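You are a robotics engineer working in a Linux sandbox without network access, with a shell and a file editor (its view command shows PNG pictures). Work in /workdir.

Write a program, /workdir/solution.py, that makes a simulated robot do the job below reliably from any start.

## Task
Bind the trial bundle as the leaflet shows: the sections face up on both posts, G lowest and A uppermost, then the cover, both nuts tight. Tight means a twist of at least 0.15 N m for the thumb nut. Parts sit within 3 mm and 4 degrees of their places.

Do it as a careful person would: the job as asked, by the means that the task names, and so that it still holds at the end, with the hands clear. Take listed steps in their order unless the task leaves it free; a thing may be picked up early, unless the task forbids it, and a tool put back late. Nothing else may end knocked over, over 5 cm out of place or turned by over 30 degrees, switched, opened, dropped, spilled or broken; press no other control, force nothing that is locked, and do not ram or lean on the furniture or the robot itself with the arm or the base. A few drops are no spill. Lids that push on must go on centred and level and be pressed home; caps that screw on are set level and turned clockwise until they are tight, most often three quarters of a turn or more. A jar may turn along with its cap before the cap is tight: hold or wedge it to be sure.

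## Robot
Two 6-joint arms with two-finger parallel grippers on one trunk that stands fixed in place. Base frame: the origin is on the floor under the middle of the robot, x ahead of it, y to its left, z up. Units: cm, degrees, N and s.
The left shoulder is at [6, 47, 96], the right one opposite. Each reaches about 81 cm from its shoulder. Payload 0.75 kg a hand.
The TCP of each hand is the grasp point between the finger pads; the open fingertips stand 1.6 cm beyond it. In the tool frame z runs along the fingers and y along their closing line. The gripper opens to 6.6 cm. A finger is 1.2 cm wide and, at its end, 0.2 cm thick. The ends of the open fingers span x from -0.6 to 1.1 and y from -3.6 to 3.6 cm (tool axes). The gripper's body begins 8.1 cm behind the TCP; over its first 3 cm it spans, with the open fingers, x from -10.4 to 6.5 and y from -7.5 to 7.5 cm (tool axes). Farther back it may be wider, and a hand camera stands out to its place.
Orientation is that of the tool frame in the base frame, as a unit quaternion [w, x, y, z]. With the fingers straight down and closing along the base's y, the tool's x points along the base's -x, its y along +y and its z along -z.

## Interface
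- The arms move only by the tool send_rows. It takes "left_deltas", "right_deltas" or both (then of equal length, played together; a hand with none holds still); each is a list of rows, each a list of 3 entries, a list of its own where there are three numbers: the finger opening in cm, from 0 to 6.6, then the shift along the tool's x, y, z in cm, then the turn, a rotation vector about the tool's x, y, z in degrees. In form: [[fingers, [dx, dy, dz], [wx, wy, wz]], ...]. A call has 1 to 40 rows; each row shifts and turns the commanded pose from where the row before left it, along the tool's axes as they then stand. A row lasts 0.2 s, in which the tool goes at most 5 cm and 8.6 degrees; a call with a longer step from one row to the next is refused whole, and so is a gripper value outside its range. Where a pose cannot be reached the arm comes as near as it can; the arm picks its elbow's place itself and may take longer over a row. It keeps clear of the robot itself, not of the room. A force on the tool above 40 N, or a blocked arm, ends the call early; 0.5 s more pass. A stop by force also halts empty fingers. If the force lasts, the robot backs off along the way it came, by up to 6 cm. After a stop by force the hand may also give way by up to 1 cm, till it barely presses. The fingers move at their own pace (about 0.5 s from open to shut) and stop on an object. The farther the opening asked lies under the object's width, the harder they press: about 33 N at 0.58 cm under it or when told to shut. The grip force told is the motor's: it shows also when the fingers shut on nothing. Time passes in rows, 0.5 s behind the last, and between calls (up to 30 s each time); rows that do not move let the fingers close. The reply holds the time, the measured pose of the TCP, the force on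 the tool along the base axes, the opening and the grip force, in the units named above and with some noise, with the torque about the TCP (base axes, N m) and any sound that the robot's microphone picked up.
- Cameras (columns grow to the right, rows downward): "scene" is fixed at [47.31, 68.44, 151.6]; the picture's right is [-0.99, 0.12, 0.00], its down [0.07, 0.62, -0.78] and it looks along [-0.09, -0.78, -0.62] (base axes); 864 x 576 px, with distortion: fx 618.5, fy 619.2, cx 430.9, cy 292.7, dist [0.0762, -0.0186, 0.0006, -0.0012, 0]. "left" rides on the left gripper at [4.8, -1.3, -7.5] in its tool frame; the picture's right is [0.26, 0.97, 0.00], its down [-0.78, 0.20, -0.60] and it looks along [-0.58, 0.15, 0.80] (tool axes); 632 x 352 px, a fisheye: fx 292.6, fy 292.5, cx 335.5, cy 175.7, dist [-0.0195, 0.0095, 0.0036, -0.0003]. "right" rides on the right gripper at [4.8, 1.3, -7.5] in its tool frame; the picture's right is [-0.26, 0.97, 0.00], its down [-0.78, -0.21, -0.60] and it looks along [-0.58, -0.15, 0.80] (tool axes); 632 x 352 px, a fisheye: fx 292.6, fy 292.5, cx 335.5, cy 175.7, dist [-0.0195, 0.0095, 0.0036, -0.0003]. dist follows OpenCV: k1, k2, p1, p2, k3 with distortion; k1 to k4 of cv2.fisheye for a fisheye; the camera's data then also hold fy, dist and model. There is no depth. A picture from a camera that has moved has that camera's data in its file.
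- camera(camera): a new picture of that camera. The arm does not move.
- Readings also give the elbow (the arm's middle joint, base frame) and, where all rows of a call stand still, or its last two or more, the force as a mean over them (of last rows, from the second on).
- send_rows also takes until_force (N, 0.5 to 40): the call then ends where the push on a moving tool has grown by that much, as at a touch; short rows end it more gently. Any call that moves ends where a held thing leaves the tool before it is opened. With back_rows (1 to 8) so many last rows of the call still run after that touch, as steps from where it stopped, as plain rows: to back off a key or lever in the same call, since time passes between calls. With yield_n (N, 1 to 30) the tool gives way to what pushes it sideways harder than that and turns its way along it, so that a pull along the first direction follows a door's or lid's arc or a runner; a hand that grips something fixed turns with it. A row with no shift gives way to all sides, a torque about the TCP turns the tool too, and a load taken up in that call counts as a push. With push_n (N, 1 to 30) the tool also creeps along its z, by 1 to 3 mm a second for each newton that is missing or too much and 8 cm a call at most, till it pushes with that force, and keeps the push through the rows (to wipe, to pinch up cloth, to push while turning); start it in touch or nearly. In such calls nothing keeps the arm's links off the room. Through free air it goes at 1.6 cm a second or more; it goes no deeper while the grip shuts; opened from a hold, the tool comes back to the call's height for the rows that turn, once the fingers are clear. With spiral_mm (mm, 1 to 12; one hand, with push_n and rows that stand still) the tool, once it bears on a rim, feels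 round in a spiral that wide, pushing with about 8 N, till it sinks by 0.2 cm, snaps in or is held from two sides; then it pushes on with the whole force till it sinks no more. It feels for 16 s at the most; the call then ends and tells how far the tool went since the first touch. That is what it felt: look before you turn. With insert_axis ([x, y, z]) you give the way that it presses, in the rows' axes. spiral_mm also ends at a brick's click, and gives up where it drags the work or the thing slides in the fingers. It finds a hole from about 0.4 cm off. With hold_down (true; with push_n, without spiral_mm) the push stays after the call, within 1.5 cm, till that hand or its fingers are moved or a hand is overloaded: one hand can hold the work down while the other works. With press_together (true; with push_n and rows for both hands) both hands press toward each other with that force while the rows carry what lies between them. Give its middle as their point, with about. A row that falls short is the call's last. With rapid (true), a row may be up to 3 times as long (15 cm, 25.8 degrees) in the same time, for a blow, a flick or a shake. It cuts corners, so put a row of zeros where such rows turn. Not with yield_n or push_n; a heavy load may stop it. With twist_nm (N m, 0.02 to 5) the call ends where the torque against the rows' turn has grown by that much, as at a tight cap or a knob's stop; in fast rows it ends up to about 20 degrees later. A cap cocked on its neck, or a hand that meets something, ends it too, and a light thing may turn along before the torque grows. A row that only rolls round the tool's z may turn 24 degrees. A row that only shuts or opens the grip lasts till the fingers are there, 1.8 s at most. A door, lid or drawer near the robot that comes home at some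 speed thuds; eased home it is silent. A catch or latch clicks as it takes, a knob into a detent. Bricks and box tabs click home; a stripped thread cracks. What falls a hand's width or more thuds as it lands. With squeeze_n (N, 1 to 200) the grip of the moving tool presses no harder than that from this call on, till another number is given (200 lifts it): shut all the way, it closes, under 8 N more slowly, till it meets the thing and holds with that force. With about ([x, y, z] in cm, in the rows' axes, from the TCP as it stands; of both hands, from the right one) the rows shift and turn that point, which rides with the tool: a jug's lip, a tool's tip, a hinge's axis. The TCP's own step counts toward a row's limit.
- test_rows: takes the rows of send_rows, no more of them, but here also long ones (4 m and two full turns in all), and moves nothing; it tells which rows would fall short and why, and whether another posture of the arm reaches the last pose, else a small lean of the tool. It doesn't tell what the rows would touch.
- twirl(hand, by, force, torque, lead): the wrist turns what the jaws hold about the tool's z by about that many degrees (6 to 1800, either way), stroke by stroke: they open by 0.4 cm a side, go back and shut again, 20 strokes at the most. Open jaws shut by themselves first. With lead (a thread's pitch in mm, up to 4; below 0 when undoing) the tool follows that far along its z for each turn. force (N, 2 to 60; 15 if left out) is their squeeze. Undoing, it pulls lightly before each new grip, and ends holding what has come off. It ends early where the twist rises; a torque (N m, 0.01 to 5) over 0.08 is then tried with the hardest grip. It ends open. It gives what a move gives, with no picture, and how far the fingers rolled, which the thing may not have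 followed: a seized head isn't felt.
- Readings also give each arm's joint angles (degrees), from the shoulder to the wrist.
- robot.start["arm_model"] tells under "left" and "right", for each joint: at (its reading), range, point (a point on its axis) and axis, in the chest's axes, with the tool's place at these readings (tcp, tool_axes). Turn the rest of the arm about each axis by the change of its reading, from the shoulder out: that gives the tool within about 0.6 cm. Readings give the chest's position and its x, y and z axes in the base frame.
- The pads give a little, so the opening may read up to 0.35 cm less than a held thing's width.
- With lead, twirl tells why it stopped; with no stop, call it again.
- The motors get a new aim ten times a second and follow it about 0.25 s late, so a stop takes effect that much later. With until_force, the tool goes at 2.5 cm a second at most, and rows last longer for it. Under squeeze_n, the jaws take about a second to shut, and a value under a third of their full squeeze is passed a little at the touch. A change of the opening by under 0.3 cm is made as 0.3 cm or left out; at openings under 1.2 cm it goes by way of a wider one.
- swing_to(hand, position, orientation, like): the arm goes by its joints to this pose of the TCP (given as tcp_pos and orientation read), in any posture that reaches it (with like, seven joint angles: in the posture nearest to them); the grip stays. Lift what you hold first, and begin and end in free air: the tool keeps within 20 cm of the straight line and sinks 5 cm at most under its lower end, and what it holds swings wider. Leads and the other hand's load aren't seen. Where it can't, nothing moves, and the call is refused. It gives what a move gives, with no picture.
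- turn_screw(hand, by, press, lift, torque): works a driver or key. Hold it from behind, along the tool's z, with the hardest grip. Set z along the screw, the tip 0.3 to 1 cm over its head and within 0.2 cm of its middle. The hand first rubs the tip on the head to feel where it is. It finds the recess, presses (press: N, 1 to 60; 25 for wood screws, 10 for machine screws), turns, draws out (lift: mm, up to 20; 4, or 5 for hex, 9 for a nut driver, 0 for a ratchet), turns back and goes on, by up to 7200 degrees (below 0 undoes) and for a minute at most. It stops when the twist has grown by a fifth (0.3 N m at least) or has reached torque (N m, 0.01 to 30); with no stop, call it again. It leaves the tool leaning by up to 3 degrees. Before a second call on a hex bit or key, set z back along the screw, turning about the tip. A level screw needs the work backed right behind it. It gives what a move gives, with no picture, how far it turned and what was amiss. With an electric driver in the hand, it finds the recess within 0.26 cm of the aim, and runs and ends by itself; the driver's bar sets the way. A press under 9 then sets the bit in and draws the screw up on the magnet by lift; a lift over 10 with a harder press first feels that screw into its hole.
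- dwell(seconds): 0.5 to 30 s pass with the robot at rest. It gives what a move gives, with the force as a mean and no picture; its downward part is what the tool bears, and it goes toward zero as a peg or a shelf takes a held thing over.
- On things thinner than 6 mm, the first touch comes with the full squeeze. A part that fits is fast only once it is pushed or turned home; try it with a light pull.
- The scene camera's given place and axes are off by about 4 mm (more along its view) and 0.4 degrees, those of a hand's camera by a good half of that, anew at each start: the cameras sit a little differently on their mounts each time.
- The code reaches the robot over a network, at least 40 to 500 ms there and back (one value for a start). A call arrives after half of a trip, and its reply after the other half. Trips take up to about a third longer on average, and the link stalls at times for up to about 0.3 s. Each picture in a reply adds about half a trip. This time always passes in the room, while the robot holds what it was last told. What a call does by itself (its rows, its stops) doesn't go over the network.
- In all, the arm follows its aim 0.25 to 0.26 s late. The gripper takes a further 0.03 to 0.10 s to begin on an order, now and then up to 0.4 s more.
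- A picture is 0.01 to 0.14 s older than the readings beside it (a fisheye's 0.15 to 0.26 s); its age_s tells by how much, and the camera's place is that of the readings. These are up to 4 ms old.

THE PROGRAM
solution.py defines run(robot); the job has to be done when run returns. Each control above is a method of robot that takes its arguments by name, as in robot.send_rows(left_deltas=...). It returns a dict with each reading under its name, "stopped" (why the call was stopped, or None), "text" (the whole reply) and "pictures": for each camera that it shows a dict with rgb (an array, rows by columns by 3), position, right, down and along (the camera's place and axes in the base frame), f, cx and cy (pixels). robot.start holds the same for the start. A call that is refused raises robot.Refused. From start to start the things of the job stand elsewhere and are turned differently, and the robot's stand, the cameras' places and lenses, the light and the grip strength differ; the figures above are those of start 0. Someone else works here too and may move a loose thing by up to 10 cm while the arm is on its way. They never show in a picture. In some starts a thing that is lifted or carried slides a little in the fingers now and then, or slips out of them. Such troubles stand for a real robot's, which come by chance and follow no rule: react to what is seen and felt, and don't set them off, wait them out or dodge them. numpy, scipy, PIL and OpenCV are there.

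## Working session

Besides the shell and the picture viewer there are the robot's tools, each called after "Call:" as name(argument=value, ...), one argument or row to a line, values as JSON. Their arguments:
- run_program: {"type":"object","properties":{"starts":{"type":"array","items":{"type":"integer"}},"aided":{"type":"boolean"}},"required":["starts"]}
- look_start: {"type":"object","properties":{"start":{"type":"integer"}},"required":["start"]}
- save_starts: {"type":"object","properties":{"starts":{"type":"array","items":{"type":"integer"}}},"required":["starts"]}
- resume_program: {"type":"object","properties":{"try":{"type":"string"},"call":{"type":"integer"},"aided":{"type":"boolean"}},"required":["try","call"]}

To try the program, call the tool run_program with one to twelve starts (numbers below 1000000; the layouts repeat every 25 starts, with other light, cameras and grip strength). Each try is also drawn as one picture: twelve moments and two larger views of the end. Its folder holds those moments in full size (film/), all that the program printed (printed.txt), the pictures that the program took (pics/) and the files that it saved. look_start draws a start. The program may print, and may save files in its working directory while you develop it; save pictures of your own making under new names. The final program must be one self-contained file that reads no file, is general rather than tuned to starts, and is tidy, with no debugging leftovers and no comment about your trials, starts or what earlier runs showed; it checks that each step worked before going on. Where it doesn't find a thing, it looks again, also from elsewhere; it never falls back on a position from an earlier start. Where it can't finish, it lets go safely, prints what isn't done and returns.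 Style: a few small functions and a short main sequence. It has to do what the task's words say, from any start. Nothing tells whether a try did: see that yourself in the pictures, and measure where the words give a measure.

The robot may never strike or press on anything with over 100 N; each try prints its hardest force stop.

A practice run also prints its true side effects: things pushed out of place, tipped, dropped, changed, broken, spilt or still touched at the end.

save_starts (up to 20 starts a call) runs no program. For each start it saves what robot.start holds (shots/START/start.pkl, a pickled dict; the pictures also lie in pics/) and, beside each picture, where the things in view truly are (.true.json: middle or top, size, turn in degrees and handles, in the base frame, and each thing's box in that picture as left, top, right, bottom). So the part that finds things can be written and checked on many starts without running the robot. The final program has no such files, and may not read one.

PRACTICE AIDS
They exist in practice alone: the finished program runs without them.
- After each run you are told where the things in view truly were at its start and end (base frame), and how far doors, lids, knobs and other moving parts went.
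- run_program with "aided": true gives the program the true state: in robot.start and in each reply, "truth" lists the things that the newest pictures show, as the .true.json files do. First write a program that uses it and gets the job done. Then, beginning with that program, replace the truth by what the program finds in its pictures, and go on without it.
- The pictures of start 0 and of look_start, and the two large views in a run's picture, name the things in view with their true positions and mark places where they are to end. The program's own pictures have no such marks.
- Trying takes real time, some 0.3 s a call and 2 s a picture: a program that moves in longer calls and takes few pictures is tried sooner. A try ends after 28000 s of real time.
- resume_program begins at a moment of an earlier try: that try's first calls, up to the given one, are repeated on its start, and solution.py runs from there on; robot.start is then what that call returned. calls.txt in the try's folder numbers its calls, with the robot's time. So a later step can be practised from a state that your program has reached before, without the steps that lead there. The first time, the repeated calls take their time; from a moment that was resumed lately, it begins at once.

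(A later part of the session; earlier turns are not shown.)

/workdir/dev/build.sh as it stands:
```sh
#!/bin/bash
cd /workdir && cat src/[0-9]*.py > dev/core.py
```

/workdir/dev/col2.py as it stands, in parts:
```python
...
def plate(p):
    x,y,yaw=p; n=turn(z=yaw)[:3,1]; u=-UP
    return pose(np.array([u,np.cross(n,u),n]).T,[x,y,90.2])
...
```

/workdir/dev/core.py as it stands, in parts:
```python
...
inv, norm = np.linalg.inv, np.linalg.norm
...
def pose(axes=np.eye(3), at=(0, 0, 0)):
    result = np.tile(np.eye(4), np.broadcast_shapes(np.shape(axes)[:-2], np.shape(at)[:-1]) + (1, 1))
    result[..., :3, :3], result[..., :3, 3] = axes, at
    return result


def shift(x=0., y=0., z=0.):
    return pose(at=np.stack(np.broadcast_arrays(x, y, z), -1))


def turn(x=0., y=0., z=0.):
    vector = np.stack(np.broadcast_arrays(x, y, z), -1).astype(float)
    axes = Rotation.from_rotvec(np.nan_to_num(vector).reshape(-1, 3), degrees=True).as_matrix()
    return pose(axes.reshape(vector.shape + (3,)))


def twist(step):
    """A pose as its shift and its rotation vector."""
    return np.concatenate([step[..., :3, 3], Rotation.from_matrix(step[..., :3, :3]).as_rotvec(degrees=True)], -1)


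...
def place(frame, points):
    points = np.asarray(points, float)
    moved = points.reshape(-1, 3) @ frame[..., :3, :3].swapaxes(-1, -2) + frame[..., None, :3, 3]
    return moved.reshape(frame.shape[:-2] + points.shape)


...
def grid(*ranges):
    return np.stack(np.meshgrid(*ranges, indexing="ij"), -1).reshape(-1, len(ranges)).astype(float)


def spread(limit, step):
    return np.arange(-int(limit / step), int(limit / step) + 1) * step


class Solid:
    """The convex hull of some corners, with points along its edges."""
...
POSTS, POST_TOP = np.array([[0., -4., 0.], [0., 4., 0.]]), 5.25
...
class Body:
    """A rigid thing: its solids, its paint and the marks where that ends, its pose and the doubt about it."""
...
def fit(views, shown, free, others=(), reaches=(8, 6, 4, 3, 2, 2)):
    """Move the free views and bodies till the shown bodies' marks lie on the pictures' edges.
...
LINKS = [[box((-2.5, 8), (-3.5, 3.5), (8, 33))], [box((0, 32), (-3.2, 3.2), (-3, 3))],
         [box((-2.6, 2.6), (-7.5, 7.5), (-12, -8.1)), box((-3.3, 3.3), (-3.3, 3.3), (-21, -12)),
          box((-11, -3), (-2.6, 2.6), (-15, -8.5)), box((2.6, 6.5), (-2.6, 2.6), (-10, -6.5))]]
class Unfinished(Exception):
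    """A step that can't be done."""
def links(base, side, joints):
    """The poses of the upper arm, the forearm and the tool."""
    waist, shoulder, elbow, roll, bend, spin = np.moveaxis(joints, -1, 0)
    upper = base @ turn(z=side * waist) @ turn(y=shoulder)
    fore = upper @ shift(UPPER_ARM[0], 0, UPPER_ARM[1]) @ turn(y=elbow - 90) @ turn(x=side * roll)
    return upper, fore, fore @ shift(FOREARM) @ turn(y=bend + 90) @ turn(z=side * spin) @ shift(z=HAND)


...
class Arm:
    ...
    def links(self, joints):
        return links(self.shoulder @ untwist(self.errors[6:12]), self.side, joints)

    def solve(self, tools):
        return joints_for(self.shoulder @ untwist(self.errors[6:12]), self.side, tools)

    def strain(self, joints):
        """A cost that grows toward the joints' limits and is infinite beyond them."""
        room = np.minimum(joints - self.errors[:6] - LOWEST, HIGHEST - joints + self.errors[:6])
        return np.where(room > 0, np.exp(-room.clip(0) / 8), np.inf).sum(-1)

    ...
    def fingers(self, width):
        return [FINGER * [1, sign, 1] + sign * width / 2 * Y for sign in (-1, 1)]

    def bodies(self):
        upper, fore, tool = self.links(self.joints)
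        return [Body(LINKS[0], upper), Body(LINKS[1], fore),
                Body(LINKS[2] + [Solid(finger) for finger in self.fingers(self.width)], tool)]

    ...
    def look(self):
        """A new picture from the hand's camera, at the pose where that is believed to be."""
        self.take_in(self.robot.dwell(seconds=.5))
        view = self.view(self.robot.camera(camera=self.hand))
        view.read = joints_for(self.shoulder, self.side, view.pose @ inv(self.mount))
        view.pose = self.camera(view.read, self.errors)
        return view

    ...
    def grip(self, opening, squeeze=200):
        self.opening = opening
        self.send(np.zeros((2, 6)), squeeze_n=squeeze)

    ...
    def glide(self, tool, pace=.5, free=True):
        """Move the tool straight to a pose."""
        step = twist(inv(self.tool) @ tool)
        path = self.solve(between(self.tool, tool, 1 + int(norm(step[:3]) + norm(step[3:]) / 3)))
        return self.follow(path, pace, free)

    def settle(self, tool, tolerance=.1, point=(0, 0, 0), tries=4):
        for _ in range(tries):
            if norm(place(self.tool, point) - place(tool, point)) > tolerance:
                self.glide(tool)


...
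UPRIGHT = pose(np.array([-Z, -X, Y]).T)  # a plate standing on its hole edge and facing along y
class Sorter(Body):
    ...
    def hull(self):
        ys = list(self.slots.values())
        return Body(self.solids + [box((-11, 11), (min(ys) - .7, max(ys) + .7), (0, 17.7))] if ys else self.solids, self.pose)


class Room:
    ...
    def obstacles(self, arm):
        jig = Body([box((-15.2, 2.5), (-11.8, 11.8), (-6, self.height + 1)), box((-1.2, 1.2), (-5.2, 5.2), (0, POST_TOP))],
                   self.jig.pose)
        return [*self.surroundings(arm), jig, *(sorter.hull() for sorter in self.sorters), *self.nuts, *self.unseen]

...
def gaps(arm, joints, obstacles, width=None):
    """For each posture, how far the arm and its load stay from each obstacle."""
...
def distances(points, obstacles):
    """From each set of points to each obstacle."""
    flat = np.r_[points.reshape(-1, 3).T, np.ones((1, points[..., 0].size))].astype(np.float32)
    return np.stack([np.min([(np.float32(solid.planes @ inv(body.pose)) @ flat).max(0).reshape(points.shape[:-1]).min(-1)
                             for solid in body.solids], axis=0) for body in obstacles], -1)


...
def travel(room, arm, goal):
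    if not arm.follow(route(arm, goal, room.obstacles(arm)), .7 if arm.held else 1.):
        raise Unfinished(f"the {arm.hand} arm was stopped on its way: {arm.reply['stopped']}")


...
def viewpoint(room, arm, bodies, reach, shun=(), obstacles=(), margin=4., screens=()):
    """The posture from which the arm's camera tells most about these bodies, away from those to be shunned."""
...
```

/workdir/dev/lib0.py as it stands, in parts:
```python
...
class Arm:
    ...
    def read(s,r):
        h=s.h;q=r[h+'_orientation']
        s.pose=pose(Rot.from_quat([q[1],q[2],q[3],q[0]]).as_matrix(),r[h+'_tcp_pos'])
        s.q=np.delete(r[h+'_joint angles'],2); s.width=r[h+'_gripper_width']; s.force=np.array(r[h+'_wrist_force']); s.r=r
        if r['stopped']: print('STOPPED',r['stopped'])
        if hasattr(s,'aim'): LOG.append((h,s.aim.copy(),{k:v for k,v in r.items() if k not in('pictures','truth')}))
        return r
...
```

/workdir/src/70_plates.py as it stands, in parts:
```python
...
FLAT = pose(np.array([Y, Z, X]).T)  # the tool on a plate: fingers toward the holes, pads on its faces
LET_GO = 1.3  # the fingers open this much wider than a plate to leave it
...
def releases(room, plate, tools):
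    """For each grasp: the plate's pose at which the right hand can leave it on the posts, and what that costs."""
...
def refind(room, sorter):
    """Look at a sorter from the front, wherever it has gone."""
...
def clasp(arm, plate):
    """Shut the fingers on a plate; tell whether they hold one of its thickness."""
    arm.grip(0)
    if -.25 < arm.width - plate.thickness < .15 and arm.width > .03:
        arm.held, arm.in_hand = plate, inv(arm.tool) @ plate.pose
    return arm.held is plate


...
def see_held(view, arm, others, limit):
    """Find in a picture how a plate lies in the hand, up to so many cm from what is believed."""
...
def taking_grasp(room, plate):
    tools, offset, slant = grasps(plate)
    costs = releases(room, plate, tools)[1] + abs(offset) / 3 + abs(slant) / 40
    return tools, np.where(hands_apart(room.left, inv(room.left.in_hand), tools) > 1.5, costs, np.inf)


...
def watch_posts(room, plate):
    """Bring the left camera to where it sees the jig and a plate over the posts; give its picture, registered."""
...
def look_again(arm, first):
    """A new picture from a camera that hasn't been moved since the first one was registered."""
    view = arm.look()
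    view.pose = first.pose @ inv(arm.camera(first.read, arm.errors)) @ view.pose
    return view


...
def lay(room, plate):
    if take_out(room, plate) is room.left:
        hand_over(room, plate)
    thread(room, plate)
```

```bash
cd /workdir && cat src/60_survey.py src/70_plates.py dev/sol_main.py dev/rig.py dev/t3.py
```

```text
# ---------------------------------------------------------------- finding the things

def matched(met, least=20, share=.5):
    found, sighted = np.sum(list(met.values()), axis=0)
    return found >= max(least, share * sighted)


def find_jig(room):
    """Find the jig in the fixed camera's picture; the arms' cameras are then calibrated on it."""
    view = View(room.robot.camera(camera="scene")["pictures"]["scene"])
    shown = [room.jig, *room.stack]
    room.put_jig(shift(50, 0, BOARD))
    motions = about(room.jig.pose, spread(22, .8), spread(40, .8), [0], [0], [0], spread(12, 4))
    room.put_jig(search(view, shown, motions, width=.6)[0] @ room.jig.pose)
    for body in shown:
        body.doubt = np.array([1, 1, .001, .001, .001, 3])
    met = fit([view], shown, shown, room.screens(), (8, 6, 4, 3, 2))
    room.put_jig(room.jig.pose)
    return matched(met, 60)


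def register(room, view, limit):
    """Find a hand camera's true pose from the jig in its picture, up to so many degrees from where it is believed."""
    top = room.stack[-1]
    motions = about(view.pose, [0], [0], [-1, 0, 1], *[spread(limit, .7)] * 2, spread(.8 * limit, 2))
    view.pose = inv(search(view, [room.jig, top], motions)[0]) @ view.pose
    top.doubt = np.array([.05, .05, .02, .2, .2, .3])
    return matched(fit([view], [room.jig, top, room.posts], [view, top], reaches=(12, 12, 8, 8, 6, 6, 4, 3, 2)), 80)


def calibrate(room, arm, views):
    """Learn the errors of an arm's readings from pictures of the jig, taken in unlike postures."""
    tried = []
    while len(arm.sightings) < views:
        if len(tried) > views + 3:
            raise Unfinished(f"the {arm.hand} camera doesn't find the jig")
        tried.append(viewpoint(room, arm, [room.jig], (24, 42), tried, margin=3 if arm.sightings else 6))
        travel(room, arm, tried[-1])
        view = arm.look()
        if register(room, view, 4 if len(arm.sightings) > 1 else 10):
            arm.calibrate(view)


def spot_sorter(view, centre, plates):
    """The row of four of these plates, somewhere round a point, that matches the picture best."""
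    along, across, best = spread(18, 1.5), spread(24, .5), (0,)
    shifts = shift(*grid(along, across).T)
    toward = view.pose[:3, 3] - centre
    for yaw in np.degrees(np.arctan2(-toward[0], toward[1])) + spread(75, 5):
        frame, scores = shift(*centre) @ turn(z=yaw), []
        neighbour = Body([box((-20, 20), (.1, .2), (0, 11))], frame)
        for plate in plates:
            plate.pose = frame @ shift(0, plate.thickness / 2, 1.4 + plate.back) @ UPRIGHT
            scores.append(contrast(view, plate, frame @ shifts @ inv(frame) @ plate.pose, [plate, neighbour], .8, 24))
        scores = np.reshape(scores, (len(plates), len(along), len(across)))
        rows = np.stack([scores[..., 11 * slot:len(across) - 33 + 11 * slot] for slot in range(4)])
        total = rows.max(1).clip(0).sum(0)
        i, j = np.unravel_index(total.argmax(), total.shape)
        if total[i, j] > best[0]:
            best = total[i, j], frame @ shift(along[i], across[j] + 8.25), rows[..., i, j]
    return Sorter(best[1], [plates[k] for k in linear_sum_assignment(-best[2])[1]]) if best[0] else None


def fit_sorter(view, sorter, limit):
    """Bring a sorter and its plates to where the picture shows them, up to so many cm from where they were."""
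    plates = list(sorter.slots)
    for reach, step in (limit, .15 + limit / 14), (.9, .3):
        motions = about(sorter.pose, spread(reach, 2 * step), spread(reach, step), [0], [0], [0], spread(3 * reach, 5 * step))
        sorter.move(search(view, plates, motions, [sorter], step + .1)[0])
    for plate in plates:
        plate.doubt = np.array([.2, .6, .2, 1.5, 1.5, .4])
    return fit([view], plates, plates, [sorter], (10, 8, 6, 4, 3, 2))


def find_sorters(room):
    """Look on either side of the jig till every plate has been found in a sorter."""
    arm, missing, tried = room.right, list(room.plates), []
    for x, y in (-6, 27), (-6, -27), (-12, 32), (-12, -32), (4, 30), (4, -30), (-6, 42), (-6, -42):
        centre = place(room.jig.pose, [x, y, TABLE - BOARD])
        if not missing or any(norm(sorter.pose[:3, 3] - centre) < 25 for sorter in room.sorters):
            continue
        sorter, reach = Sorter(shift(*centre) @ turn(z=180 * (y > 0)), missing[:4]), (42, 50)
        for attempt in range(2):
            tried.append(viewpoint(room, arm, list(sorter.slots), reach, tried[-1:]))
            travel(room, arm, tried[-1])
            view = arm.look()
            sorter, reach = spot_sorter(view, sorter.pose[:3, 3], missing) or sorter, (32, 42)
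            if all(matched({plate: met}, 25) for plate, met in fit_sorter(view, sorter, 2).items()):
                room.sorters.append(sorter)
                missing = [plate for plate in missing if plate not in sorter.slots]
                break
    if missing:
        raise Unfinished("not found: " + ", ".join(plate.name for plate in missing))
    room.unseen = []


def survey(room):
    for arm in room.left, room.right:
        arm.resume()
        arm.glide(shift(z=max(0, 108 - arm.tool[2, 3])) @ arm.tool, 1)
    room.put_jig(shift(50, -15, BOARD))
    for arm in room.right, room.left:
        park(room, arm)
    if not any(find_jig(room) for _ in range(3)):
        raise Unfinished("the jig is not in sight")
    calibrate(room, room.left, 3)
    park(room, room.left)
    calibrate(room, room.right, 3)
    find_sorters(room)


# ---------------------------------------------------------------- the sections and the cover

FLAT = pose(np.array([Y, Z, X]).T)  # the tool on a plate: fingers toward the holes, pads on its faces
LET_GO = 1.3  # the fingers open this much wider than a plate to leave it


def grasps(plate):
    """Poses of the tool on the plate's tab edge, and for each its offset from the middle and its slant."""
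    offset, slant, flip = grid(spread(9, 1.5), spread(60, 10), (0, 180)).T
    keep = abs(slant + 4 * offset) <= 50
    tools = shift(plate.front + 1.3, offset, -plate.thickness / 2) @ turn(z=slant) @ FLAT @ turn(z=flip)
    return tools[keep], offset[keep], slant[keep]


def on_posts(room, plate, height, pitch):
    """A plate's pose with its holes round the posts' axes, its underside there at a height over the back board."""
    return room.jig.pose @ shift(z=height + plate.thickness / 2) @ turn(y=pitch) @ shift(z=plate.thickness / 2)


def releases(room, plate, tools):
    """For each grasp: the plate's pose at which the right hand can leave it on the posts, and what that costs."""
    arm, costs, poses = room.right, [], []
    obstacles = [*room.surroundings(arm)[:2], *(sorter.hull() for sorter in room.sorters), *room.nuts]
    for drop in np.arange(2.6, 7.5, .6):
        pitch = min(np.degrees(np.arctan2(drop - .2, -plate.front)), 4 + 2.6 / plate.thickness)
        height = room.height + drop + plate.front * np.sin(np.radians(pitch))
        if height + plate.thickness < POST_TOP - .4:
            poses.append(on_posts(room, plate, height, pitch))
            joints = arm.solve(poses[-1] @ tools @ shift(z=[[0], [-4.5]]))
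            strain = arm.strain(joints).max(0) + arm.strain(arm.solve(on_posts(room, plate, POST_TOP + 3, 3) @ tools))
            clear = gaps(arm, joints, obstacles, 2).min(-1).reshape(2, -1).min(0) > .9
            costs.append(np.where(clear, drop + 2 * strain, np.inf))
    return np.array(poses)[np.argmin(costs, 0)], np.min(costs, 0)


def extractions(room, arm, plate, tools):
    """For each grasp: the plate's pose once that arm has drawn it out of its sorter, and what that costs."""
    slide, swing = grid(spread(15, 3), spread(30, 10)).T
    ends = plate.pose @ shift(-17.5 - 11 * abs(np.sin(np.radians(swing))), slide) @ turn(z=swing)
    costs = arm.strain(arm.solve(ends[:, None] @ tools)) + (abs(slide) / 10 + abs(swing) / 15)[:, None]
    joints = arm.solve(plate.pose @ shift([[0], [-6]]) @ tools)
    others = [other for sorter in room.sorters for other in (sorter, *sorter.slots) if other is not plate]
    clear = gaps(arm, joints[0], [*room.surroundings(arm)[:2], *others], 3.4).min(-1) > .4
    return ends[costs.argmin(0)], np.where(clear, costs.min(0) + arm.strain(joints).max(0), np.inf)


def hands_apart(arm, tool, tools):
    """How far a hand at each of these poses, or on its way there, stays from one that holds at the given pose."""
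    first = Body(LINKS[2] + [Solid(finger) for finger in arm.fingers(3)], tool)
    second = np.concatenate([solid.points for solid in LINKS[2] + [Solid(finger) for finger in arm.fingers(4)]])
    return distances(place(tools, second), [first])[:, 0]


def plan_pick(room, plate):
    """Which arm takes the plate out, by which grasp and to where. The right one lays it, after a handover if need be."""
    tools, offset, slant = grasps(plate)
    laying = releases(room, plate, tools)[1] + abs(offset) / 3 + abs(slant) / 40
    ends, costs = extractions(room, room.right, plate, tools)
    if np.min(costs + laying) < np.min(laying) + 3:
        best = np.argmin(costs + laying)
        return room.right, tools[best], ends[best]
    ends, costs = extractions(room, room.left, plate, tools)
    for i in np.flatnonzero(np.isfinite(costs)):
        costs[i] += abs(offset[i]) / 6 + np.where(hands_apart(room.left, tools[i], tools) > 2, laying, np.inf).min()
    if np.isinf(costs.min()):
        raise Unfinished(f"no arm can bring {plate.name} to the posts")
    return room.left, tools[costs.argmin()], ends[costs.argmin()]


def refind(room, sorter):
    """Look at a sorter from the front, wherever it has gone."""
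    tried, arm = [], room.right
    park(room, room.left)
    for _ in range(3):
        tried.append(viewpoint(room, arm, list(sorter.slots), (36, 48), tried, margin=8))
        travel(room, arm, tried[-1])
        if matched(fit_sorter(arm.look(), sorter, 11), 50):
            return
    raise Unfinished("a sorter is no longer in sight")


def clasp(arm, plate):
    """Shut the fingers on a plate; tell whether they hold one of its thickness."""
    arm.grip(0)
    if -.25 < arm.width - plate.thickness < .15 and arm.width > .03:
        arm.held, arm.in_hand = plate, inv(arm.tool) @ plate.pose
    return arm.held is plate


def take_out(room, plate):
    """Draw a plate out of its sorter; give the arm that holds it."""
    sorter = next(sorter for sorter in room.sorters if plate in sorter.slots)
    for attempt in range(3):
        arm, tool, end = plan_pick(room, plate)
        end, before = inv(plate.pose) @ end, plate.pose
        park(room, room.other(arm))
        arm.grip(4.6)
        travel(room, arm, arm.solve(plate.pose @ shift(-6) @ tool))
        met = fit_sorter(arm.look(), sorter, 1)
        print("hover", plate.name, arm.hand, [m for m in met.values()], twist(inv(before) @ plate.pose))
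        if matched(met, 25, .45):
            arm.grip(3.4)
            arm.glide(plate.pose @ shift(-3.5) @ tool)
            arm.glide(plate.pose @ tool)
            arm.settle(plate.pose @ tool, .15)
            if clasp(arm, plate):
                break
            arm.grip(3.4)
            arm.glide(shift(z=6) @ arm.tool)
        refind(room, sorter)
    else:
        raise Unfinished(f"{plate.name} can't be taken")
    del sorter.slots[plate]
    start = plate.pose
    arm.glide(start @ shift(-5.5) @ tool, .35, False)
    arm.glide(start @ end @ tool, .5)
    return arm


def see_held(view, arm, others, limit):
    """Find in a picture how a plate lies in the hand, up to so many cm from what is believed."""
    plate, tool = arm.held, arm.tool
    pivot = pose(plate.pose[:3, :3], tool[:3, 3])
    if limit > 1:
        motions = about(pivot, *[spread(limit, .5)] * 2, spread(1, 1), spread(4, 4), spread(4, 4), spread(5 * limit, 2.5))
        plate.pose = search(view, [plate], motions, others)[0] @ plate.pose
    plate.doubt = np.array([1, 1, 1, 3, 3, 3])
    met = fit([view], [plate], [plate], others, (10, 10, 8, 6, 4, 3, 2, 2))
    print("held", plate.name, met[plate], twist(inv(tool @ arm.in_hand) @ plate.pose))
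    if matched(met, 50):
        arm.in_hand = inv(tool) @ plate.pose
    plate.pose = tool @ arm.in_hand
    return matched(met, 50)


def taking_grasp(room, plate):
    tools, offset, slant = grasps(plate)
    costs = releases(room, plate, tools)[1] + abs(offset) / 3 + abs(slant) / 40
    return tools, np.where(hands_apart(room.left, inv(room.left.in_hand), tools) > 1.5, costs, np.inf)


def meeting(room, plate):
    """A posture of the left arm that offers its plate where the right one can take it."""
    left, right, random = room.left, room.right, np.random.default_rng(0)
    tools, costs = taking_grasp(room, plate)
    x, y, z, yaw, swing, lean = random.uniform([22, -22, 104, -180, -50, -20], [48, 22, 120, 180, 50, 20], (8000, 6)).T
    poses = shift(x, y, z) @ turn(z=yaw) @ UPRIGHT @ turn(z=swing) @ turn(y=lean) @ shift(-plate.front)
    giving = left.solve(poses @ inv(left.in_hand))
    taking = right.solve(poses @ tools[costs.argmin()] @ shift(z=[[0], [-6]]))
    costs = (left.strain(giving) + right.strain(taking).sum(0) + norm(giving - left.joints, axis=1) / 200
             + abs(lean) / 60 + abs(taking[0, :, 3]) / 300)
    for i in np.argsort(costs)[:min(60, np.isfinite(costs).sum())]:
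        giver = [Body(solids, frame) for solids, frame in zip(LINKS, left.links(giving[i]))]
        if gaps(left, giving[i], room.obstacles(left)).min() > 2 and gaps(right, taking[:, i], giver).min() > 1.5:
            return giving[i]
    raise Unfinished(f"no place to hand {plate.name} over")


def hand_over(room, plate):
    left, right, tried = room.left, room.right, []
    travel(room, left, meeting(room, plate))
    right.grip(6.6)
    for _ in range(3):
        tried.append(viewpoint(room, right, [plate], (22, 32), tried, screens=left.bodies()))
        travel(room, right, tried[-1])
        if see_held(right.look(), left, left.bodies(), 3):
            break
    else:
        raise Unfinished(f"{plate.name} is not in the left hand")
    tools, costs = taking_grasp(room, plate)
    costs += 2 * right.strain(right.solve(plate.pose @ tools @ shift(z=[[0], [-6]]))).max(0)
    tool = plate.pose @ tools[costs.argmin()]
    right.grip(4)
    travel(room, right, right.solve(tool @ shift(z=-6)))
    right.glide(tool)
    right.settle(tool, .15)
    if not clasp(right, plate):
        raise Unfinished(f"the right hand missed {plate.name}")
    left.held = None
    left.grip(3)
    left.glide(left.tool @ shift(z=-6))
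    left.grip(6.6)


def watch_posts(room, plate):
    """Bring the left camera to where it sees the jig and a plate over the posts; give its picture, registered."""
    left, right, tried = room.left, room.right, []
    ghost = copy(plate)
    ghost.pose = on_posts(room, plate, POST_TOP + 1, 3)
    hand = [Body(solids, frame) for solids, frame in zip(LINKS, right.links(right.solve(ghost.pose @ inv(right.in_hand))))]
    left.grip(6.6)
    for _ in range(3):
        tried.append(viewpoint(room, left, [ghost, room.posts], (20, 34), tried, [ghost, *hand], 6, hand))
        travel(room, left, tried[-1])
        view = left.look()
        if register(room, view, 3):
            left.calibrate(view)
            return view
    raise Unfinished("the left camera doesn't find the jig")


def look_again(arm, first):
    """A new picture from a camera that hasn't been moved since the first one was registered."""
    view = arm.look()
    view.pose = first.pose @ inv(arm.camera(first.read, arm.errors)) @ view.pose
    return view


def thread(room, plate):
    """Guide the plate's holes onto the posts by sight, lower it and leave it there."""
    arm, first = room.right, watch_posts(room, plate)

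    def holes(limit):
        if not see_held(look_again(room.left, first), arm, arm.bodies(), limit):
            raise Unfinished(f"{plate.name} is not in the right hand")
        found = place(inv(room.jig.pose) @ plate.pose, POSTS - plate.thickness * Z) - POSTS - POST_TOP * Z
        print("holes", found.ravel())
        return found

    def bring(height, free=True):
        arm.glide(on_posts(room, plate, POST_TOP + height, 3) @ inv(arm.in_hand), .25, free)

    travel(room, arm, arm.solve(shift(-2) @ on_posts(room, plate, POST_TOP + 3, 3) @ inv(arm.in_hand)))
    holes(3)
    for attempt in range(8):
        bring(.5)
        arm.settle(on_posts(room, plate, POST_TOP + .5, 3) @ inv(arm.in_hand), .1, arm.in_hand[:3, 3])
        if norm(holes(1)[:, :2], axis=1).max() > .3:
            continue
        bring(-.9, False)
        if holes(1)[:, 2].max() < -.45:
            break
    else:
        raise Unfinished(f"{plate.name} doesn't go onto the posts")
    held, arm.held = arm.held, None
    end = releases(room, plate, inv(arm.in_hand)[None])[0][0]
    arm.glide(end @ inv(arm.in_hand), .25, False)
    arm.held = held
    holes(1)
    arm.held = None
    arm.grip(plate.thickness + LET_GO)
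    arm.glide(arm.tool @ shift(z=-4.5), .3, False)
    plate.pose = on_posts(room, plate, room.height, 0)
    plate.doubt = np.array([.3, .3, .5, 2, 2, 2])
    view = look_again(room.left, first)
    met = fit([view], [plate], [plate], arm.bodies(), (10, 10, 8, 6, 4, 3, 2, 2))
    print("lies", met[plate], twist(inv(on_posts(room, plate, room.height, 0)) @ plate.pose))
    room.stack.append(plate)


def lay(room, plate):
    if take_out(room, plate) is room.left:
        hand_over(room, plate)
    thread(room, plate)


import sys; sys.path.insert(0,'/workdir/dev')
from rig import *
def run(robot):
    room=Room(Spy(robot))
    try:
        survey(room); print(room.jig.pose[:3,3],room.left.errors,room.right.errors,sep='\n'); save(room,'survey')
        for plate in room.plates[:2]:
            lay(room,plate); save(room,plate.name[-1])
    except Exception: traceback.print_exc(file=sys.stdout)
"""dev harness: checkpoints, timing, view log"""
from d2 import *
import time, os, traceback
class Spy:
    """counts calls so that checkpoints can be resumed"""
    def __init__(s,robot): s._r=robot; s.n=0; s.start=robot.start; s.Refused=robot.Refused; s.truth=robot.start.get('truth')
    def __getattr__(s,k):
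        f=getattr(s._r,k)
        def g(**kw):
            s.n+=1; r=f(**kw)
            if r.get('truth'): s.truth=r['truth']
            if r.get('stopped'): print('  STOP',s.n,k,r['stopped'])
            return r
        return g
def save(room,tag):
    r=room.robot; room.robot=room.left.robot=room.right.robot=None
    pickle.dump((room,r.n,r.start),open(f'ck_{tag}.pkl','wb')); room.robot=room.left.robot=room.right.robot=r
    print(f'== {tag} at call {r.n} cpu {time.process_time():.0f}')
def load(robot,path):
    room,n,start=pickle.load(open('/workdir/'+path,'rb')); r=Spy(robot); r.n=n; r.start=start; room.robot=room.left.robot=room.right.robot=r; return room
_fit=core.fit
def logged(views,shown,free,others=(),reaches=(8,6,4,3,2,2)):
    met=_fit(views,shown,free,others,reaches); logged.n+=1
    cv2.imwrite(f'fit{logged.n:03d}_{sys._getframe(1).f_code.co_name}.jpg',overlay(views[0],shown,others,scale=1.5 if views[0].fingers else 1),[cv2.IMWRITE_JPEG_QUALITY,88])
    return met
logged.n=0; core.fit=logged
from d2 import *
from layouts import layout
import time
def setup(s):
    r=Fake(s); room=Room(r); L=layout(s); room.put_jig(shift(L['jig'][0]+6.2,L['jig'][1],BOARD)); room.unseen=[]
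    by={('V' if p.name=='cover' else p.name[-1]):p for p in room.plates}
    for ks in('EAGC','VDBF'):
        c=np.mean([L['plates'][k] for k in ks],0); room.sorters.append(Sorter(shift(c[0],c[1],74)@turn(z=L['plates'][ks[0]][2]),[by[k] for k in ks]))
    for n in L['nuts']:
        b=Round(np.zeros((1,3)),NUT_RADIUS,0,NUT_HEIGHT); b.pose=shift(*n,TABLE); room.nuts.append(b)
    for a in(room.left,room.right): a.told=a.links(np.array([0,-35,95,0,100,0.]))[2]
    return room
def sa(plate,tool): return f"({tool[1,3]:.1f},{np.degrees(np.arctan2(tool[1,2],tool[0,2])):.0f}{'f' if tool[2,1]<0 else ''})"
if __name__=='__main__':
  for s in range(25):
    room=setup(s); out=[]; t=time.time()
    for p in room.plates:
        so=[x for x in room.sorters if p in x.slots][0]
        try:
            arm,tool,end=plan_pick(room,p); o=arm.hand[0]+sa(p,tool); del so.slots[p]
            if arm is room.left:
                arm.held=p; arm.in_hand=inv(tool); arm.told=end@tool; p.pose=end; q=meeting(room,p); tools,costs=taking_grasp(room,p); tool=tools[costs.argmin()]; o+=sa(p,tool); arm.held=None; arm.told=arm.links(np.array([0,-35,95,0,100,0.]))[2]
            rel=inv(room.jig.pose)@releases(room,p,tool[None])[0][0]; o+=f"{place(rel,[p.front,0,-p.thickness])[2]-room.height:.0f}"
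        except Unfinished as e: o='!!'+str(e); so.slots.pop(p,0); room.left.held=None
        out.append(o); room.stack.append(p)
    print(s,round(time.time()-t),' '.join(out))
```

```bash
cd /workdir && cat dev/d2.py dev/layouts.py dev/mont.py dev/t4.py; ls runs; cat shots/0/pics/000_scene.true.json 2>/dev/null | head -c 3000; ls shots/0 shots/0/pics
```

```text
import sys; sys.path.insert(0,'/workdir/dev')
from core import *
import core, pickle, glob
from cam import loadpic
from mont import mont
np.set_printoptions(precision=2,suppress=True,linewidth=200)
def overlay(view,shown,others=(),scale=2,reach=2,crop=None,wire=(),gamma=1):
    im=cv2.resize(view.lens['rgb'][:,:,::-1],None,fx=scale,fy=scale,interpolation=cv2.INTER_CUBIC)
    if gamma!=1: im=(255*(im/255)**gamma).astype(np.uint8)
    for b in shown:
        pts,n,miss,w=crossings(view,b,[*shown,*others],reach)
        if not len(pts): continue
        px=view.project(pts)
        for p,nn,m,ww in zip(px,n,miss,w):
            c=(0,255,0) if ww>0 and abs(m)<1.2 else (0,0,255)
            cv2.circle(im,tuple(np.round(((p+.5)*scale-.5)*16).astype(int)),14,c,-1,cv2.LINE_AA,4)
    for b in wire:
        for s in b.solids:
            px=(view.project(place(b.pose,s.points))+.5)*scale-.5
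            cv2.polylines(im,[cv2.convexHull(px.astype(np.int32))],True,(255,255,0),1)
    if crop is not None:
        c=((view.project(np.array([crop[0]]))[0])*scale).astype(int); h=crop[1]
        im=cv2.copyMakeBorder(im,h,h,h,h,0); c=np.clip(c,0,np.array(im.shape[1::-1])-2*h); im=im[c[1]:c[1]+2*h,c[0]:c[0]+2*h]
    return im
class Fake:
    def __init__(s,n): s.start=pickle.load(open(f'/workdir/shots/{n}/start.pkl','rb'))
import sys; sys.path.insert(0,'/workdir/dev')
import os; os.chdir('/workdir')
from truths import load
JIG={0:(53.5,-10),11:(53.5,-20),13:(48.5,-10),20:(38.5,-15),22:(43.5,-20),23:(48.5,-15)}
LET={'costs':'G','exhibits':'F','letters':'E','reports':'D','statements':'C','orders':'B','pleadings':'A','front':'V'}
def layout(s):
    T=load(s); d={'nuts':[],'plates':{}}
    for t in T:
        n=t['name'].split()[0]
        if n in LET: d['plates'][LET[n]]=(t['centre'][0],t['centre'][1],t['yaw'])
        if n=='back': d['jig']=tuple(t['centre'][:2])
        if n=='thumb': d['nuts'].append(tuple(t['centre'][:2]))
        if n=='leaflet': d['leaflet']=(t['centre'],t['yaw'],t['size'],t['tilt'])
    if 'jig' not in d: d['jig']=JIG[s%25]
    if s==0: d['nuts']=layout(25)['nuts']
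    return d
import sys, cv2, numpy as np
def mont(files,out,cols=2,scale=1.0,rot=False,label=True):
    ims=[]
    for f in files:
        im=cv2.imread(f) if isinstance(f,str) else f
        if rot: im=im[::-1,::-1].copy()
        if scale!=1: im=cv2.resize(im,None,fx=scale,fy=scale,interpolation=cv2.INTER_CUBIC if scale>1 else cv2.INTER_AREA)
        if isinstance(f,str) and label: cv2.putText(im,f.split('/')[-1],(5,18),0,0.55,(0,255,255),1)
        ims.append(im)
    H=max(i.shape[0] for i in ims); W=max(i.shape[1] for i in ims)
    ims=[cv2.copyMakeBorder(i,0,H-i.shape[0],0,W-i.shape[1],0) for i in ims]
    while len(ims)%cols: ims.append(np.zeros_like(ims[0]))
    cv2.imwrite(out,np.vstack([np.hstack(ims[i:i+cols]) for i in range(0,len(ims),cols)]))
if __name__=='__main__':
    mont(sys.argv[5:],sys.argv[1],int(sys.argv[2]),float(sys.argv[3]),sys.argv[4]=='1')
from t3 import *
room=setup(2); plate=p=room.plates[0]; arm,tool,end=plan_pick(room,p); arm.held=p; arm.in_hand=inv(tool); print(sa(p,tool)); arm.told=end@tool
left, right, random = room.left, room.right, np.random.default_rng(0)
tools, costs = taking_grasp(room, plate); print(sa(p,tools[costs.argmin()]))
S=random.uniform([22, -22, 104, -180, -50, -20], [48, 22, 120, 180, 50, 20], (8000, 6)); x, y, z, yaw, swing, lean = S.T
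poses = shift(x, y, z) @ turn(z=yaw) @ UPRIGHT @ turn(z=swing) @ turn(y=lean) @ shift(-plate.front)
giving = left.solve(poses @ inv(left.in_hand))
taking = right.solve(poses @ tools[costs.argmin()] @ shift(z=[[0], [-6]]))
costs = (left.strain(giving) + right.strain(taking).sum(0) + norm(giving - left.joints, axis=1) / 200 + abs(lean) / 60 + abs(taking[0, :, 3]) / 300)
print(np.isfinite(costs).sum())
for i in np.argsort(costs)[:8]:
    giver = [Body(solids, frame) for solids, frame in zip(LINKS, left.links(giving[i]))]
    print(S[i].round(),giving[i].round(),taking[0,i].round(),gaps(left, giving[i], room.obstacles(left)).round(), gaps(right, taking[:, i], giver).min(0))
002_start1
004_start4
005_start4
006_start4
007_start12
007_start2
007_start4
007_start8
008_start12
008_start2
008_start4
009_start12
009_start4
010_start12
{"time_s": 0.0, "things": [{"name": "costs section", "centre": [42.5, 14.3, 83.5], "size": [21.0, 16.2, 0.4], "yaw": -165.0, "tilt": 90, "foot_top_z": [75.4, 91.6], "box": [338, 392, 491, 503]}, {"name": "exhibits section", "centre": [57.6, -33.9, 83.5], "size": [21.0, 16.2, 0.6], "yaw": -24.0, "tilt": 90, "foot_top_z": [75.4, 91.6], "box": [260, 208, 369, 293]}, {"name": "letters section", "centre": [39.7, 24.9, 83.5], "size": [21.0, 16.2, 0.6], "yaw": -165.0, "tilt": 90, "foot_top_z": [75.4, 91.6], "box": [363, 446, 533, 577]}, {"name": "reports section", "centre": [53.1, -43.9, 83.5], "size": [21.0, 16.2, 0.6], "yaw": -24.0, "tilt": 90, "foot_top_z": [75.4, 91.6], "box": [287, 184, 388, 262]}, {"name": "statements section", "centre": [43.9, 8.9, 83.5], "size": [21.0, 16.2, 0.7], "yaw": -165.0, "tilt": 90, "foot_top_z": [75.4, 91.6], "box": [327, 361, 471, 472]}, {"name": "orders section", "centre": [55.4, -38.9, 83.5], "size": [21.0, 16.2, 0.4], "yaw":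 -24.0, "tilt": 90, "foot_top_z": [75.4, 91.6], "box": [274, 197, 379, 277]}, {"name": "pleadings section", "centre": [41.1, 19.6, 83.5], "size": [21.0, 16.2, 0.5], "yaw": -165.0, "tilt": 90, "foot_top_z": [75.4, 91.6], "box": [350, 419, 511, 538]}, {"name": "front cover", "centre": [50.9, -49.0, 83.1], "size": [21.6, 15.4, 0.2], "yaw": -24.0, "tilt": 90, "foot_top_z": [75.4, 90.8], "box": [298, 170, 398, 248]}, {"name": "thumb nut", "centre": [38.1, -22.7, 74.6], "size": [2.3, 2.3, 1.3], "yaw": 101.0, "tilt": 0, "foot_top_z": [74.0, 75.3]}, {"name": "paper sorter", "centre": [41.8, 16.9, 76.5], "size": [20.0, 16.0, 5.0], "yaw": -75.0, "tilt": 0, "foot_top_z": [74.0, 79.0], "box": [391, 513, 511, 586]}, {"name": "paper sorter", "centre": [54.3, -41.4, 76.5], "size": [20.0, 16.0, 5.0], "yaw": -114.0, "tilt": 0, "foot_top_z": [74.0, 79.0], "box": [281, 246, 388, 300]}]}shots/0:
pics
start.pkl

shots/0/pics:
000_left.json
000_left.png
000_left.true.json
000_right.json
000_right.png
000_right.true.json
000_scene.json
000_scene.png
000_scene.true.json
```

View /workdir/start0/pics/000_scene.png

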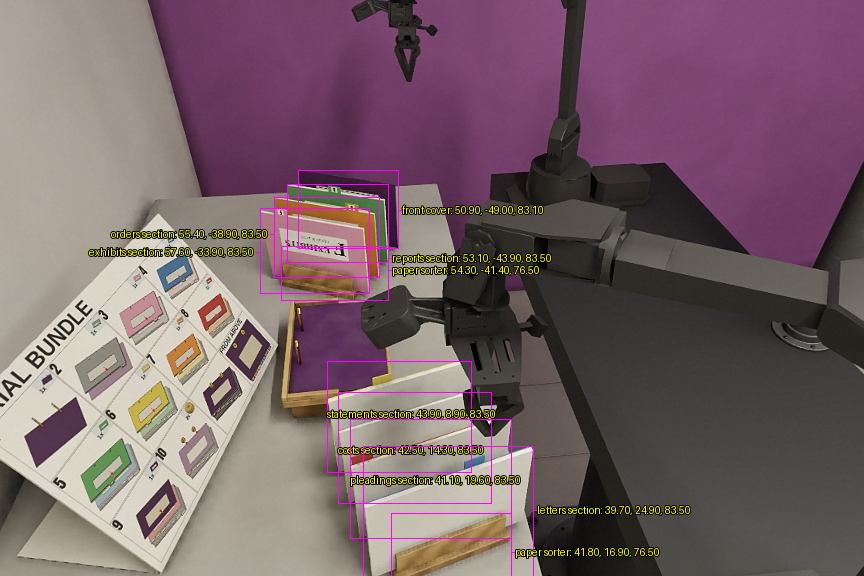

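```bash
cd /workdir && python3 - <<'EOF'
import re
s=open('src/70_plates.py').read()
a=s.index('LET_GO ='); b=s.index('def refind(')
new='''LET_GO = 2.  # the fingers open this much wider than a plate to leave it
APPROACH = shift(z=[[0], [-2], [-4.5]])


def on_posts(room, plate, height):
    """A plate's pose with its holes on the posts' axes, so far over their tips, and its tab edge a little raised."""
    middle = shift(z=plate.thickness / 2)
    return room.jig.pose @ shift(z=POST_TOP + height) @ middle @ turn(y=min(4 + 2.6 / plate.thickness, 11)) @ middle


def way_out(room, plate, tools):
    """For each grasp: two poses by which the opened fingers, as a ramp, let the tab edge down and leave it."""
    slope = tools[:, 1, 2] / tools[:, 0, 2]
    rim = shift(plate.front, tools[:, 1, 3] - slope * (tools[:, 0, 3] - plate.front), room.height + 2)
    ramp = turn(z=np.degrees(np.arctan(slope))) @ turn(y=40) @ shift(.3, 0, (plate.thickness + LET_GO) / 2)
    return room.jig.pose @ rim @ ramp @ FLAT @ turn(z=180 * (tools[:, 2, 1] < 0)) @ shift(z=[[0], [-6]])


def grasps(room, plate):
    """Poses of the tool on the plate's tab edge, and for each what it costs the right arm to lay the plate by it."""
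    offset, slant, flip = (cases := grid(spread(9, 1.5), spread(60, 10), (0, 180)))[abs(cases @ [4, 1, 0]) <= 50].T
    tools = shift(plate.front + 1.3, offset, -plate.thickness / 2) @ turn(z=slant) @ FLAT @ turn(z=flip)
    poses = np.r_[[on_posts(room, plate, height) @ tools for height in (3, -1)], way_out(room, plate, tools)]
    joints = room.right.solve(poses)
    clear = gaps(room.right, joints, [room.table, room.stand, *(sorter.hull() for sorter in room.sorters)], 2.7)
    clear = clear.min(-1).reshape(len(poses), -1).min(0)
    costs = 3 * room.right.strain(joints).max(0) + abs(offset) / 3 + abs(slant) / 40 + (2.5 - clear).clip(0)
    return tools, np.where(clear > .7, costs, np.inf)


def extractions(room, arm, plate, tools):
    """For each grasp: the plate's pose once that arm has drawn it out of its sorter, and what that costs."""
    slide, swing = grid(spread(15, 3), spread(30, 10)).T
    ends = plate.pose @ shift(-17.5 - 11 * abs(np.sin(np.radians(swing))), slide) @ turn(z=swing)
    costs = arm.strain(arm.solve(ends[:, None] @ tools)) + (abs(slide) / 10 + abs(swing) / 15)[:, None]
    joints = arm.solve(plate.pose @ shift([[0], [-6]]) @ tools)
    others = [other for sorter in room.sorters for other in (sorter, *sorter.slots) if other is not plate]
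    clear = gaps(arm, joints[0], [room.table, room.stand, *others], 3.4).min(-1) > .4
    return ends[costs.argmin(0)], np.where(clear, costs.min(0) + arm.strain(joints).max(0), np.inf)


def hands_apart(arm, tool, tools):
    """How far a hand at each of these poses, or on its way there, stays from one that holds at the given pose."""
    first = Body(LINKS[2] + [Solid(finger) for finger in arm.fingers(3)], tool)
    second = np.concatenate([solid.points for solid in LINKS[2] + [Solid(finger) for finger in arm.fingers(4)]])
    return distances(place(tools @ APPROACH, second), [first])[..., 0].min(0)


def plan_pick(room, plate):
    """Which arm takes the plate out, by which grasp and to where. The right one lays it, after a handover if need be."""
    tools, laying = grasps(room, plate)
    ends, costs = extractions(room, room.right, plate, tools)
    if np.min(costs + laying) < np.min(laying) + 3:
        best = np.argmin(costs + laying)
        return room.right, tools[best], ends[best]
    ends, costs = extractions(room, room.left, plate, tools)
    for i in np.flatnonzero(np.isfinite(costs)):
        apart = hands_apart(room.left, tools[i], tools[np.isfinite(laying)]) > 2
        costs[i] += abs(tools[i, 1, 3]) / 6 + laying[np.isfinite(laying)][apart].min(initial=np.inf)
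    if np.isinf(costs.min()):
        raise Unfinished(f"no arm can bring {plate.name} to the posts")
    return room.left, tools[costs.argmin()], ends[costs.argmin()]


'''
s=s[:a]+new+s[b:]
a=s.index('def taking_grasp('); b=s.index('def watch_posts(')
new='''def taking_grasps(room, plate):
    """The few best grasps that the left hand leaves free for the right one, and their costs."""
    tools, costs = grasps(room, plate)
    costs[hands_apart(room.left, inv(room.left.in_hand), tools) < 1.3] = np.inf
    best = np.argsort(costs)[:8]
    return tools[best], costs[best]


def meeting(room, plate):
    """A posture of the left arm that offers its plate where the right one can take it."""
    left, right, random = room.left, room.right, np.random.default_rng(0)
    tools, costs = taking_grasps(room, plate)
    x, y, z, yaw, swing, lean = random.uniform([22, -22, 104, -180, -50, -20], [48, 22, 120, 180, 50, 20], (8000, 6)).T
    poses = shift(x, y, z) @ turn(z=yaw) @ UPRIGHT @ turn(z=swing) @ turn(y=lean) @ shift(-plate.front)
    giving, which = left.solve(poses @ inv(left.in_hand)), random.integers(4, size=len(poses))
    taking = right.solve(poses @ tools[which] @ APPROACH)
    costs = (costs[which] + 2 * left.strain(giving) + right.strain(taking).sum(0) + abs(lean) / 60
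             + norm(giving - left.joints, axis=1) / 200 + abs(taking[0, :, 3]) / 300)
    for i in np.argsort(costs)[:min(200, np.isfinite(costs).sum())]:
        giver = [Body(solids, frame) for solids, frame in zip(LINKS, left.links(giving[i]))]
        if gaps(left, giving[i], room.obstacles(left)).min() > 2 and gaps(right, taking[:, i], giver, 4).min() > 1.3:
            return giving[i]
    raise Unfinished(f"no place to hand {plate.name} over")


def hand_over(room, plate):
    left, right, tried = room.left, room.right, []
    travel(room, left, meeting(room, plate))
    right.grip(6.6)
    for _ in range(3):
        tried.append(viewpoint(room, right, [plate], (22, 32), tried, screens=left.bodies()))
        travel(room, right, tried[-1])
        if see_held(right.look(), left, left.bodies(), 3):
            break
    else:
        raise Unfinished(f"{plate.name} is not in the left hand")
    tools, costs = taking_grasps(room, plate)
    joints = right.solve(plate.pose @ tools @ APPROACH)
    clear = gaps(right, joints, left.bodies(), 4).reshape(len(joints), len(tools), -1).min((0, 2)) > .8
    costs = np.where(clear, costs + 2 * right.strain(joints).max(0), np.inf)
    if np.isinf(costs.min()):
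        raise Unfinished(f"the right hand can't get at {plate.name}")
    tool = plate.pose @ tools[costs.argmin()]
    right.grip(4)
    travel(room, right, joints[-1, costs.argmin()])
    right.glide(tool)
    right.settle(tool, .15)
    if not clasp(right, plate):
        raise Unfinished(f"the right hand missed {plate.name}")
    left.held = None
    left.grip(3)
    left.glide(left.tool @ shift(z=-5))
    left.grip(6.6)


'''
s=s[:a]+new+s[b:]
s=s.replace('on_posts(room, plate, POST_TOP + 1, 3)','on_posts(room, plate, 1)').replace('on_posts(room, plate, POST_TOP + height, 3)','on_posts(room, plate, height)').replace('on_posts(room, plate, POST_TOP + 3, 3)','on_posts(room, plate, 3)').replace('on_posts(room, plate, POST_TOP + .5, 3)','on_posts(room, plate, .5)')
a=s.index('    held, arm.held = arm.held, None'); b=s.index('def lay(')
new='''    arm.held = None
    arm.grip(plate.thickness + LET_GO)
    for tool in way_out(room, plate, inv(arm.in_hand)[None])[:, 0]:
        arm.glide(tool, .4, False)
        look_again(room.left, first)
    plate.pose = rest = room.jig.pose @ shift(z=room.height + plate.thickness)
    plate.doubt = np.array([.3, .3, .5, 2, 2, 2])
    view = look_again(room.left, first)
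    met = fit([view], [plate], [plate], arm.bodies(), (10, 10, 8, 6, 4, 3, 2, 2))
    print("lies", met[plate], twist(inv(rest) @ plate.pose))
    room.stack.append(plate)


'''
s=s[:a]+new+s[b:]
open('src/70_plates.py','w').write(s)
t=open('dev/t3.py').read()
t=t.replace("tools,costs=taking_grasp(room,p)","tools,costs=taking_grasps(room,p)").replace("""            rel=inv(room.jig.pose)@releases(room,p,tool[None])[0][0]; o+=f"{place(rel,[p.front,0,-p.thickness])[2]-room.height:.0f}"\n""","")
open('dev/t3.py','w').write(t)
EOF
dev/build.sh && cd dev && time python3 t3.py
```

```text
0 5 l(-7.5,60)(0.0,0f) r(0.0,0f) l(-7.5,60)(0.0,0f) r(0.0,0f) l(-7.5,60)(0.0,0f) r(0.0,0f) l(-7.5,60)(0.0,0f) r(0.0,0f)
1 2 r(0.0,20f) r(0.0,0) l(-7.5,60f)(0.0,0f) r(0.0,0) r(0.0,10f) r(0.0,0) r(0.0,50) r(0.0,0)
2 5 l(-7.5,60)(0.0,0f) r(0.0,0f) l(-7.5,60)(0.0,0f) r(0.0,0) l(-6.0,60)(0.0,0f) r(0.0,0) l(-6.0,60)(0.0,0f) r(0.0,0)
3 6 l(-7.5,60)(0.0,0f) r(0.0,0) l(-9.0,30f)(0.0,-30f) r(0.0,0) l(-7.5,60)(0.0,0f) r(0.0,0) l(-7.5,60)(0.0,0f) r(0.0,0f)
4 5 r(0.0,30f) r(0.0,0) l(-7.5,60)(0.0,0f) r(0.0,0) r(0.0,20f) r(0.0,0) l(-6.0,60)(0.0,0f) r(0.0,0)
5 2 r(0.0,40f) r(0.0,0) l(-7.5,60)(0.0,0f) r(0.0,0f) r(0.0,50) r(0.0,0f) r(0.0,50) r(0.0,0f)
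6 2 r(0.0,20f) r(0.0,0) l(-7.5,60f)(0.0,0f) r(0.0,0) r(0.0,10f) r(0.0,0) r(0.0,50) r(0.0,-10)
7 4 l(-7.5,60)(0.0,0f) r(0.0,0) l(-7.5,60)(0.0,0f) r(0.0,0) r(0.0,50) r(0.0,0) l(-6.0,60)(0.0,0f) r(0.0,0)
8 7 l(-7.5,60)(0.0,0f) r(0.0,0) l(-7.5,60)(0.0,0f) r(0.0,0) l(-7.5,60)(0.0,0f) r(0.0,0) l(-7.5,60)(0.0,0f) r(0.0,0)
9 5 l(-7.5,60)(0.0,0f) r(0.0,0) l(-7.5,60)(0.0,0f) r(0.0,0) r(0.0,50) r(0.0,0) l(-6.0,60)(0.0,0f) r(0.0,0)
10 6 l(-7.5,60)(0.0,0f) r(0.0,0) l(-7.5,60)(0.0,0f) r(0.0,0) l(-7.5,60)(0.0,0f) r(0.0,0) l(-6.0,60)(0.0,0f) r(0.0,0)
11 4 l(-7.5,60)(0.0,0f) r(0.0,-10) l(-7.5,60)(0.0,0f) r(0.0,-20) r(0.0,10f) r(0.0,-10) l(-6.0,60)(0.0,0f) r(0.0,-30f)
12 6 l(-7.5,60)(0.0,0f) r(0.0,0) l(-7.5,60)(0.0,0f) r(0.0,0) l(-7.5,60)(0.0,0f) r(0.0,0) l(-7.5,60)(0.0,0f) r(0.0,0f)
13 5 l(-7.5,60)(0.0,0f) r(0.0,0) l(-9.0,30f)(1.5,-20f) r(0.0,0) l(-6.0,60)(0.0,0f) r(0.0,0) l(-7.5,60)(0.0,0f) r(0.0,-10)
14 4 l(-7.5,60)(0.0,0f) r(0.0,0) l(-9.0,30f)(1.5,-20f) r(0.0,0) l(-7.5,60)(0.0,0f) r(0.0,0) l(-7.5,60)(0.0,0f) r(0.0,0)
15 6 l(-7.5,60)(0.0,0f) r(0.0,0) l(-7.5,60)(0.0,0f) r(0.0,0) l(-7.5,60)(0.0,0f) r(0.0,0) l(-7.5,60)(0.0,0f) r(0.0,0)
16 5 l(-7.5,60)(0.0,0f) r(0.0,0) l(-7.5,60)(0.0,0f) r(0.0,0) r(-3.0,60) r(0.0,0) l(-6.0,60)(0.0,0f) r(0.0,0)
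17 5 l(-7.5,60)(0.0,0f) r(0.0,0) l(-7.5,60)(0.0,0f) r(0.0,0) l(-7.5,60f)(0.0,0f) r(0.0,0) l(-6.0,60)(0.0,0f) r(0.0,0)
18 5 l(-7.5,60f)(0.0,0f) r(0.0,0f) l(-7.5,60f)(0.0,0f) r(0.0,0f) l(-7.5,60f)(0.0,0f) r(0.0,0f) l(-7.5,60f)(0.0,0f) r(0.0,0f)
19 4 l(-7.5,60)(0.0,0f) r(0.0,0) l(-7.5,60)(0.0,0f) r(0.0,0) r(0.0,50) r(0.0,0) l(-6.0,60)(0.0,0f) r(0.0,-10f)
20 5 l(-7.5,60f)(0.0,0f) r(0.0,0) l(-7.5,60f)(0.0,0f) r(0.0,0) l(-7.5,60f)(0.0,0f) r(0.0,0) l(-7.5,60f)(0.0,0f) r(0.0,0)
21 4 l(-7.5,60)(0.0,0f) r(0.0,0) l(-7.5,60)(0.0,0f) r(0.0,0) l(-7.5,60)(0.0,0f) r(0.0,0) l(-6.0,60)(0.0,0f) r(0.0,0)
22 5 l(-7.5,60)(0.0,0f) r(0.0,0) l(-7.5,60)(0.0,0f) r(0.0,0f) l(-7.5,60)(0.0,0f) r(0.0,0f) l(-6.0,60)(0.0,0f) r(0.0,0f)
23 6 l(-7.5,60)(0.0,0f) r(0.0,0) l(-7.5,60)(0.0,0f) r(0.0,0) l(-7.5,60)(0.0,0f) r(0.0,0) l(-7.5,60)(0.0,0f) r(0.0,0f)
24 6 l(-7.5,60)(0.0,0f) r(0.0,0) l(-7.5,60)(0.0,0f) r(0.0,0) l(-7.5,60)(0.0,0f) r(0.0,0) l(-6.0,60)(0.0,0f) r(0.0,0)
real	2m2.868s
user	4m1.337s
sys	0m2.307s
```

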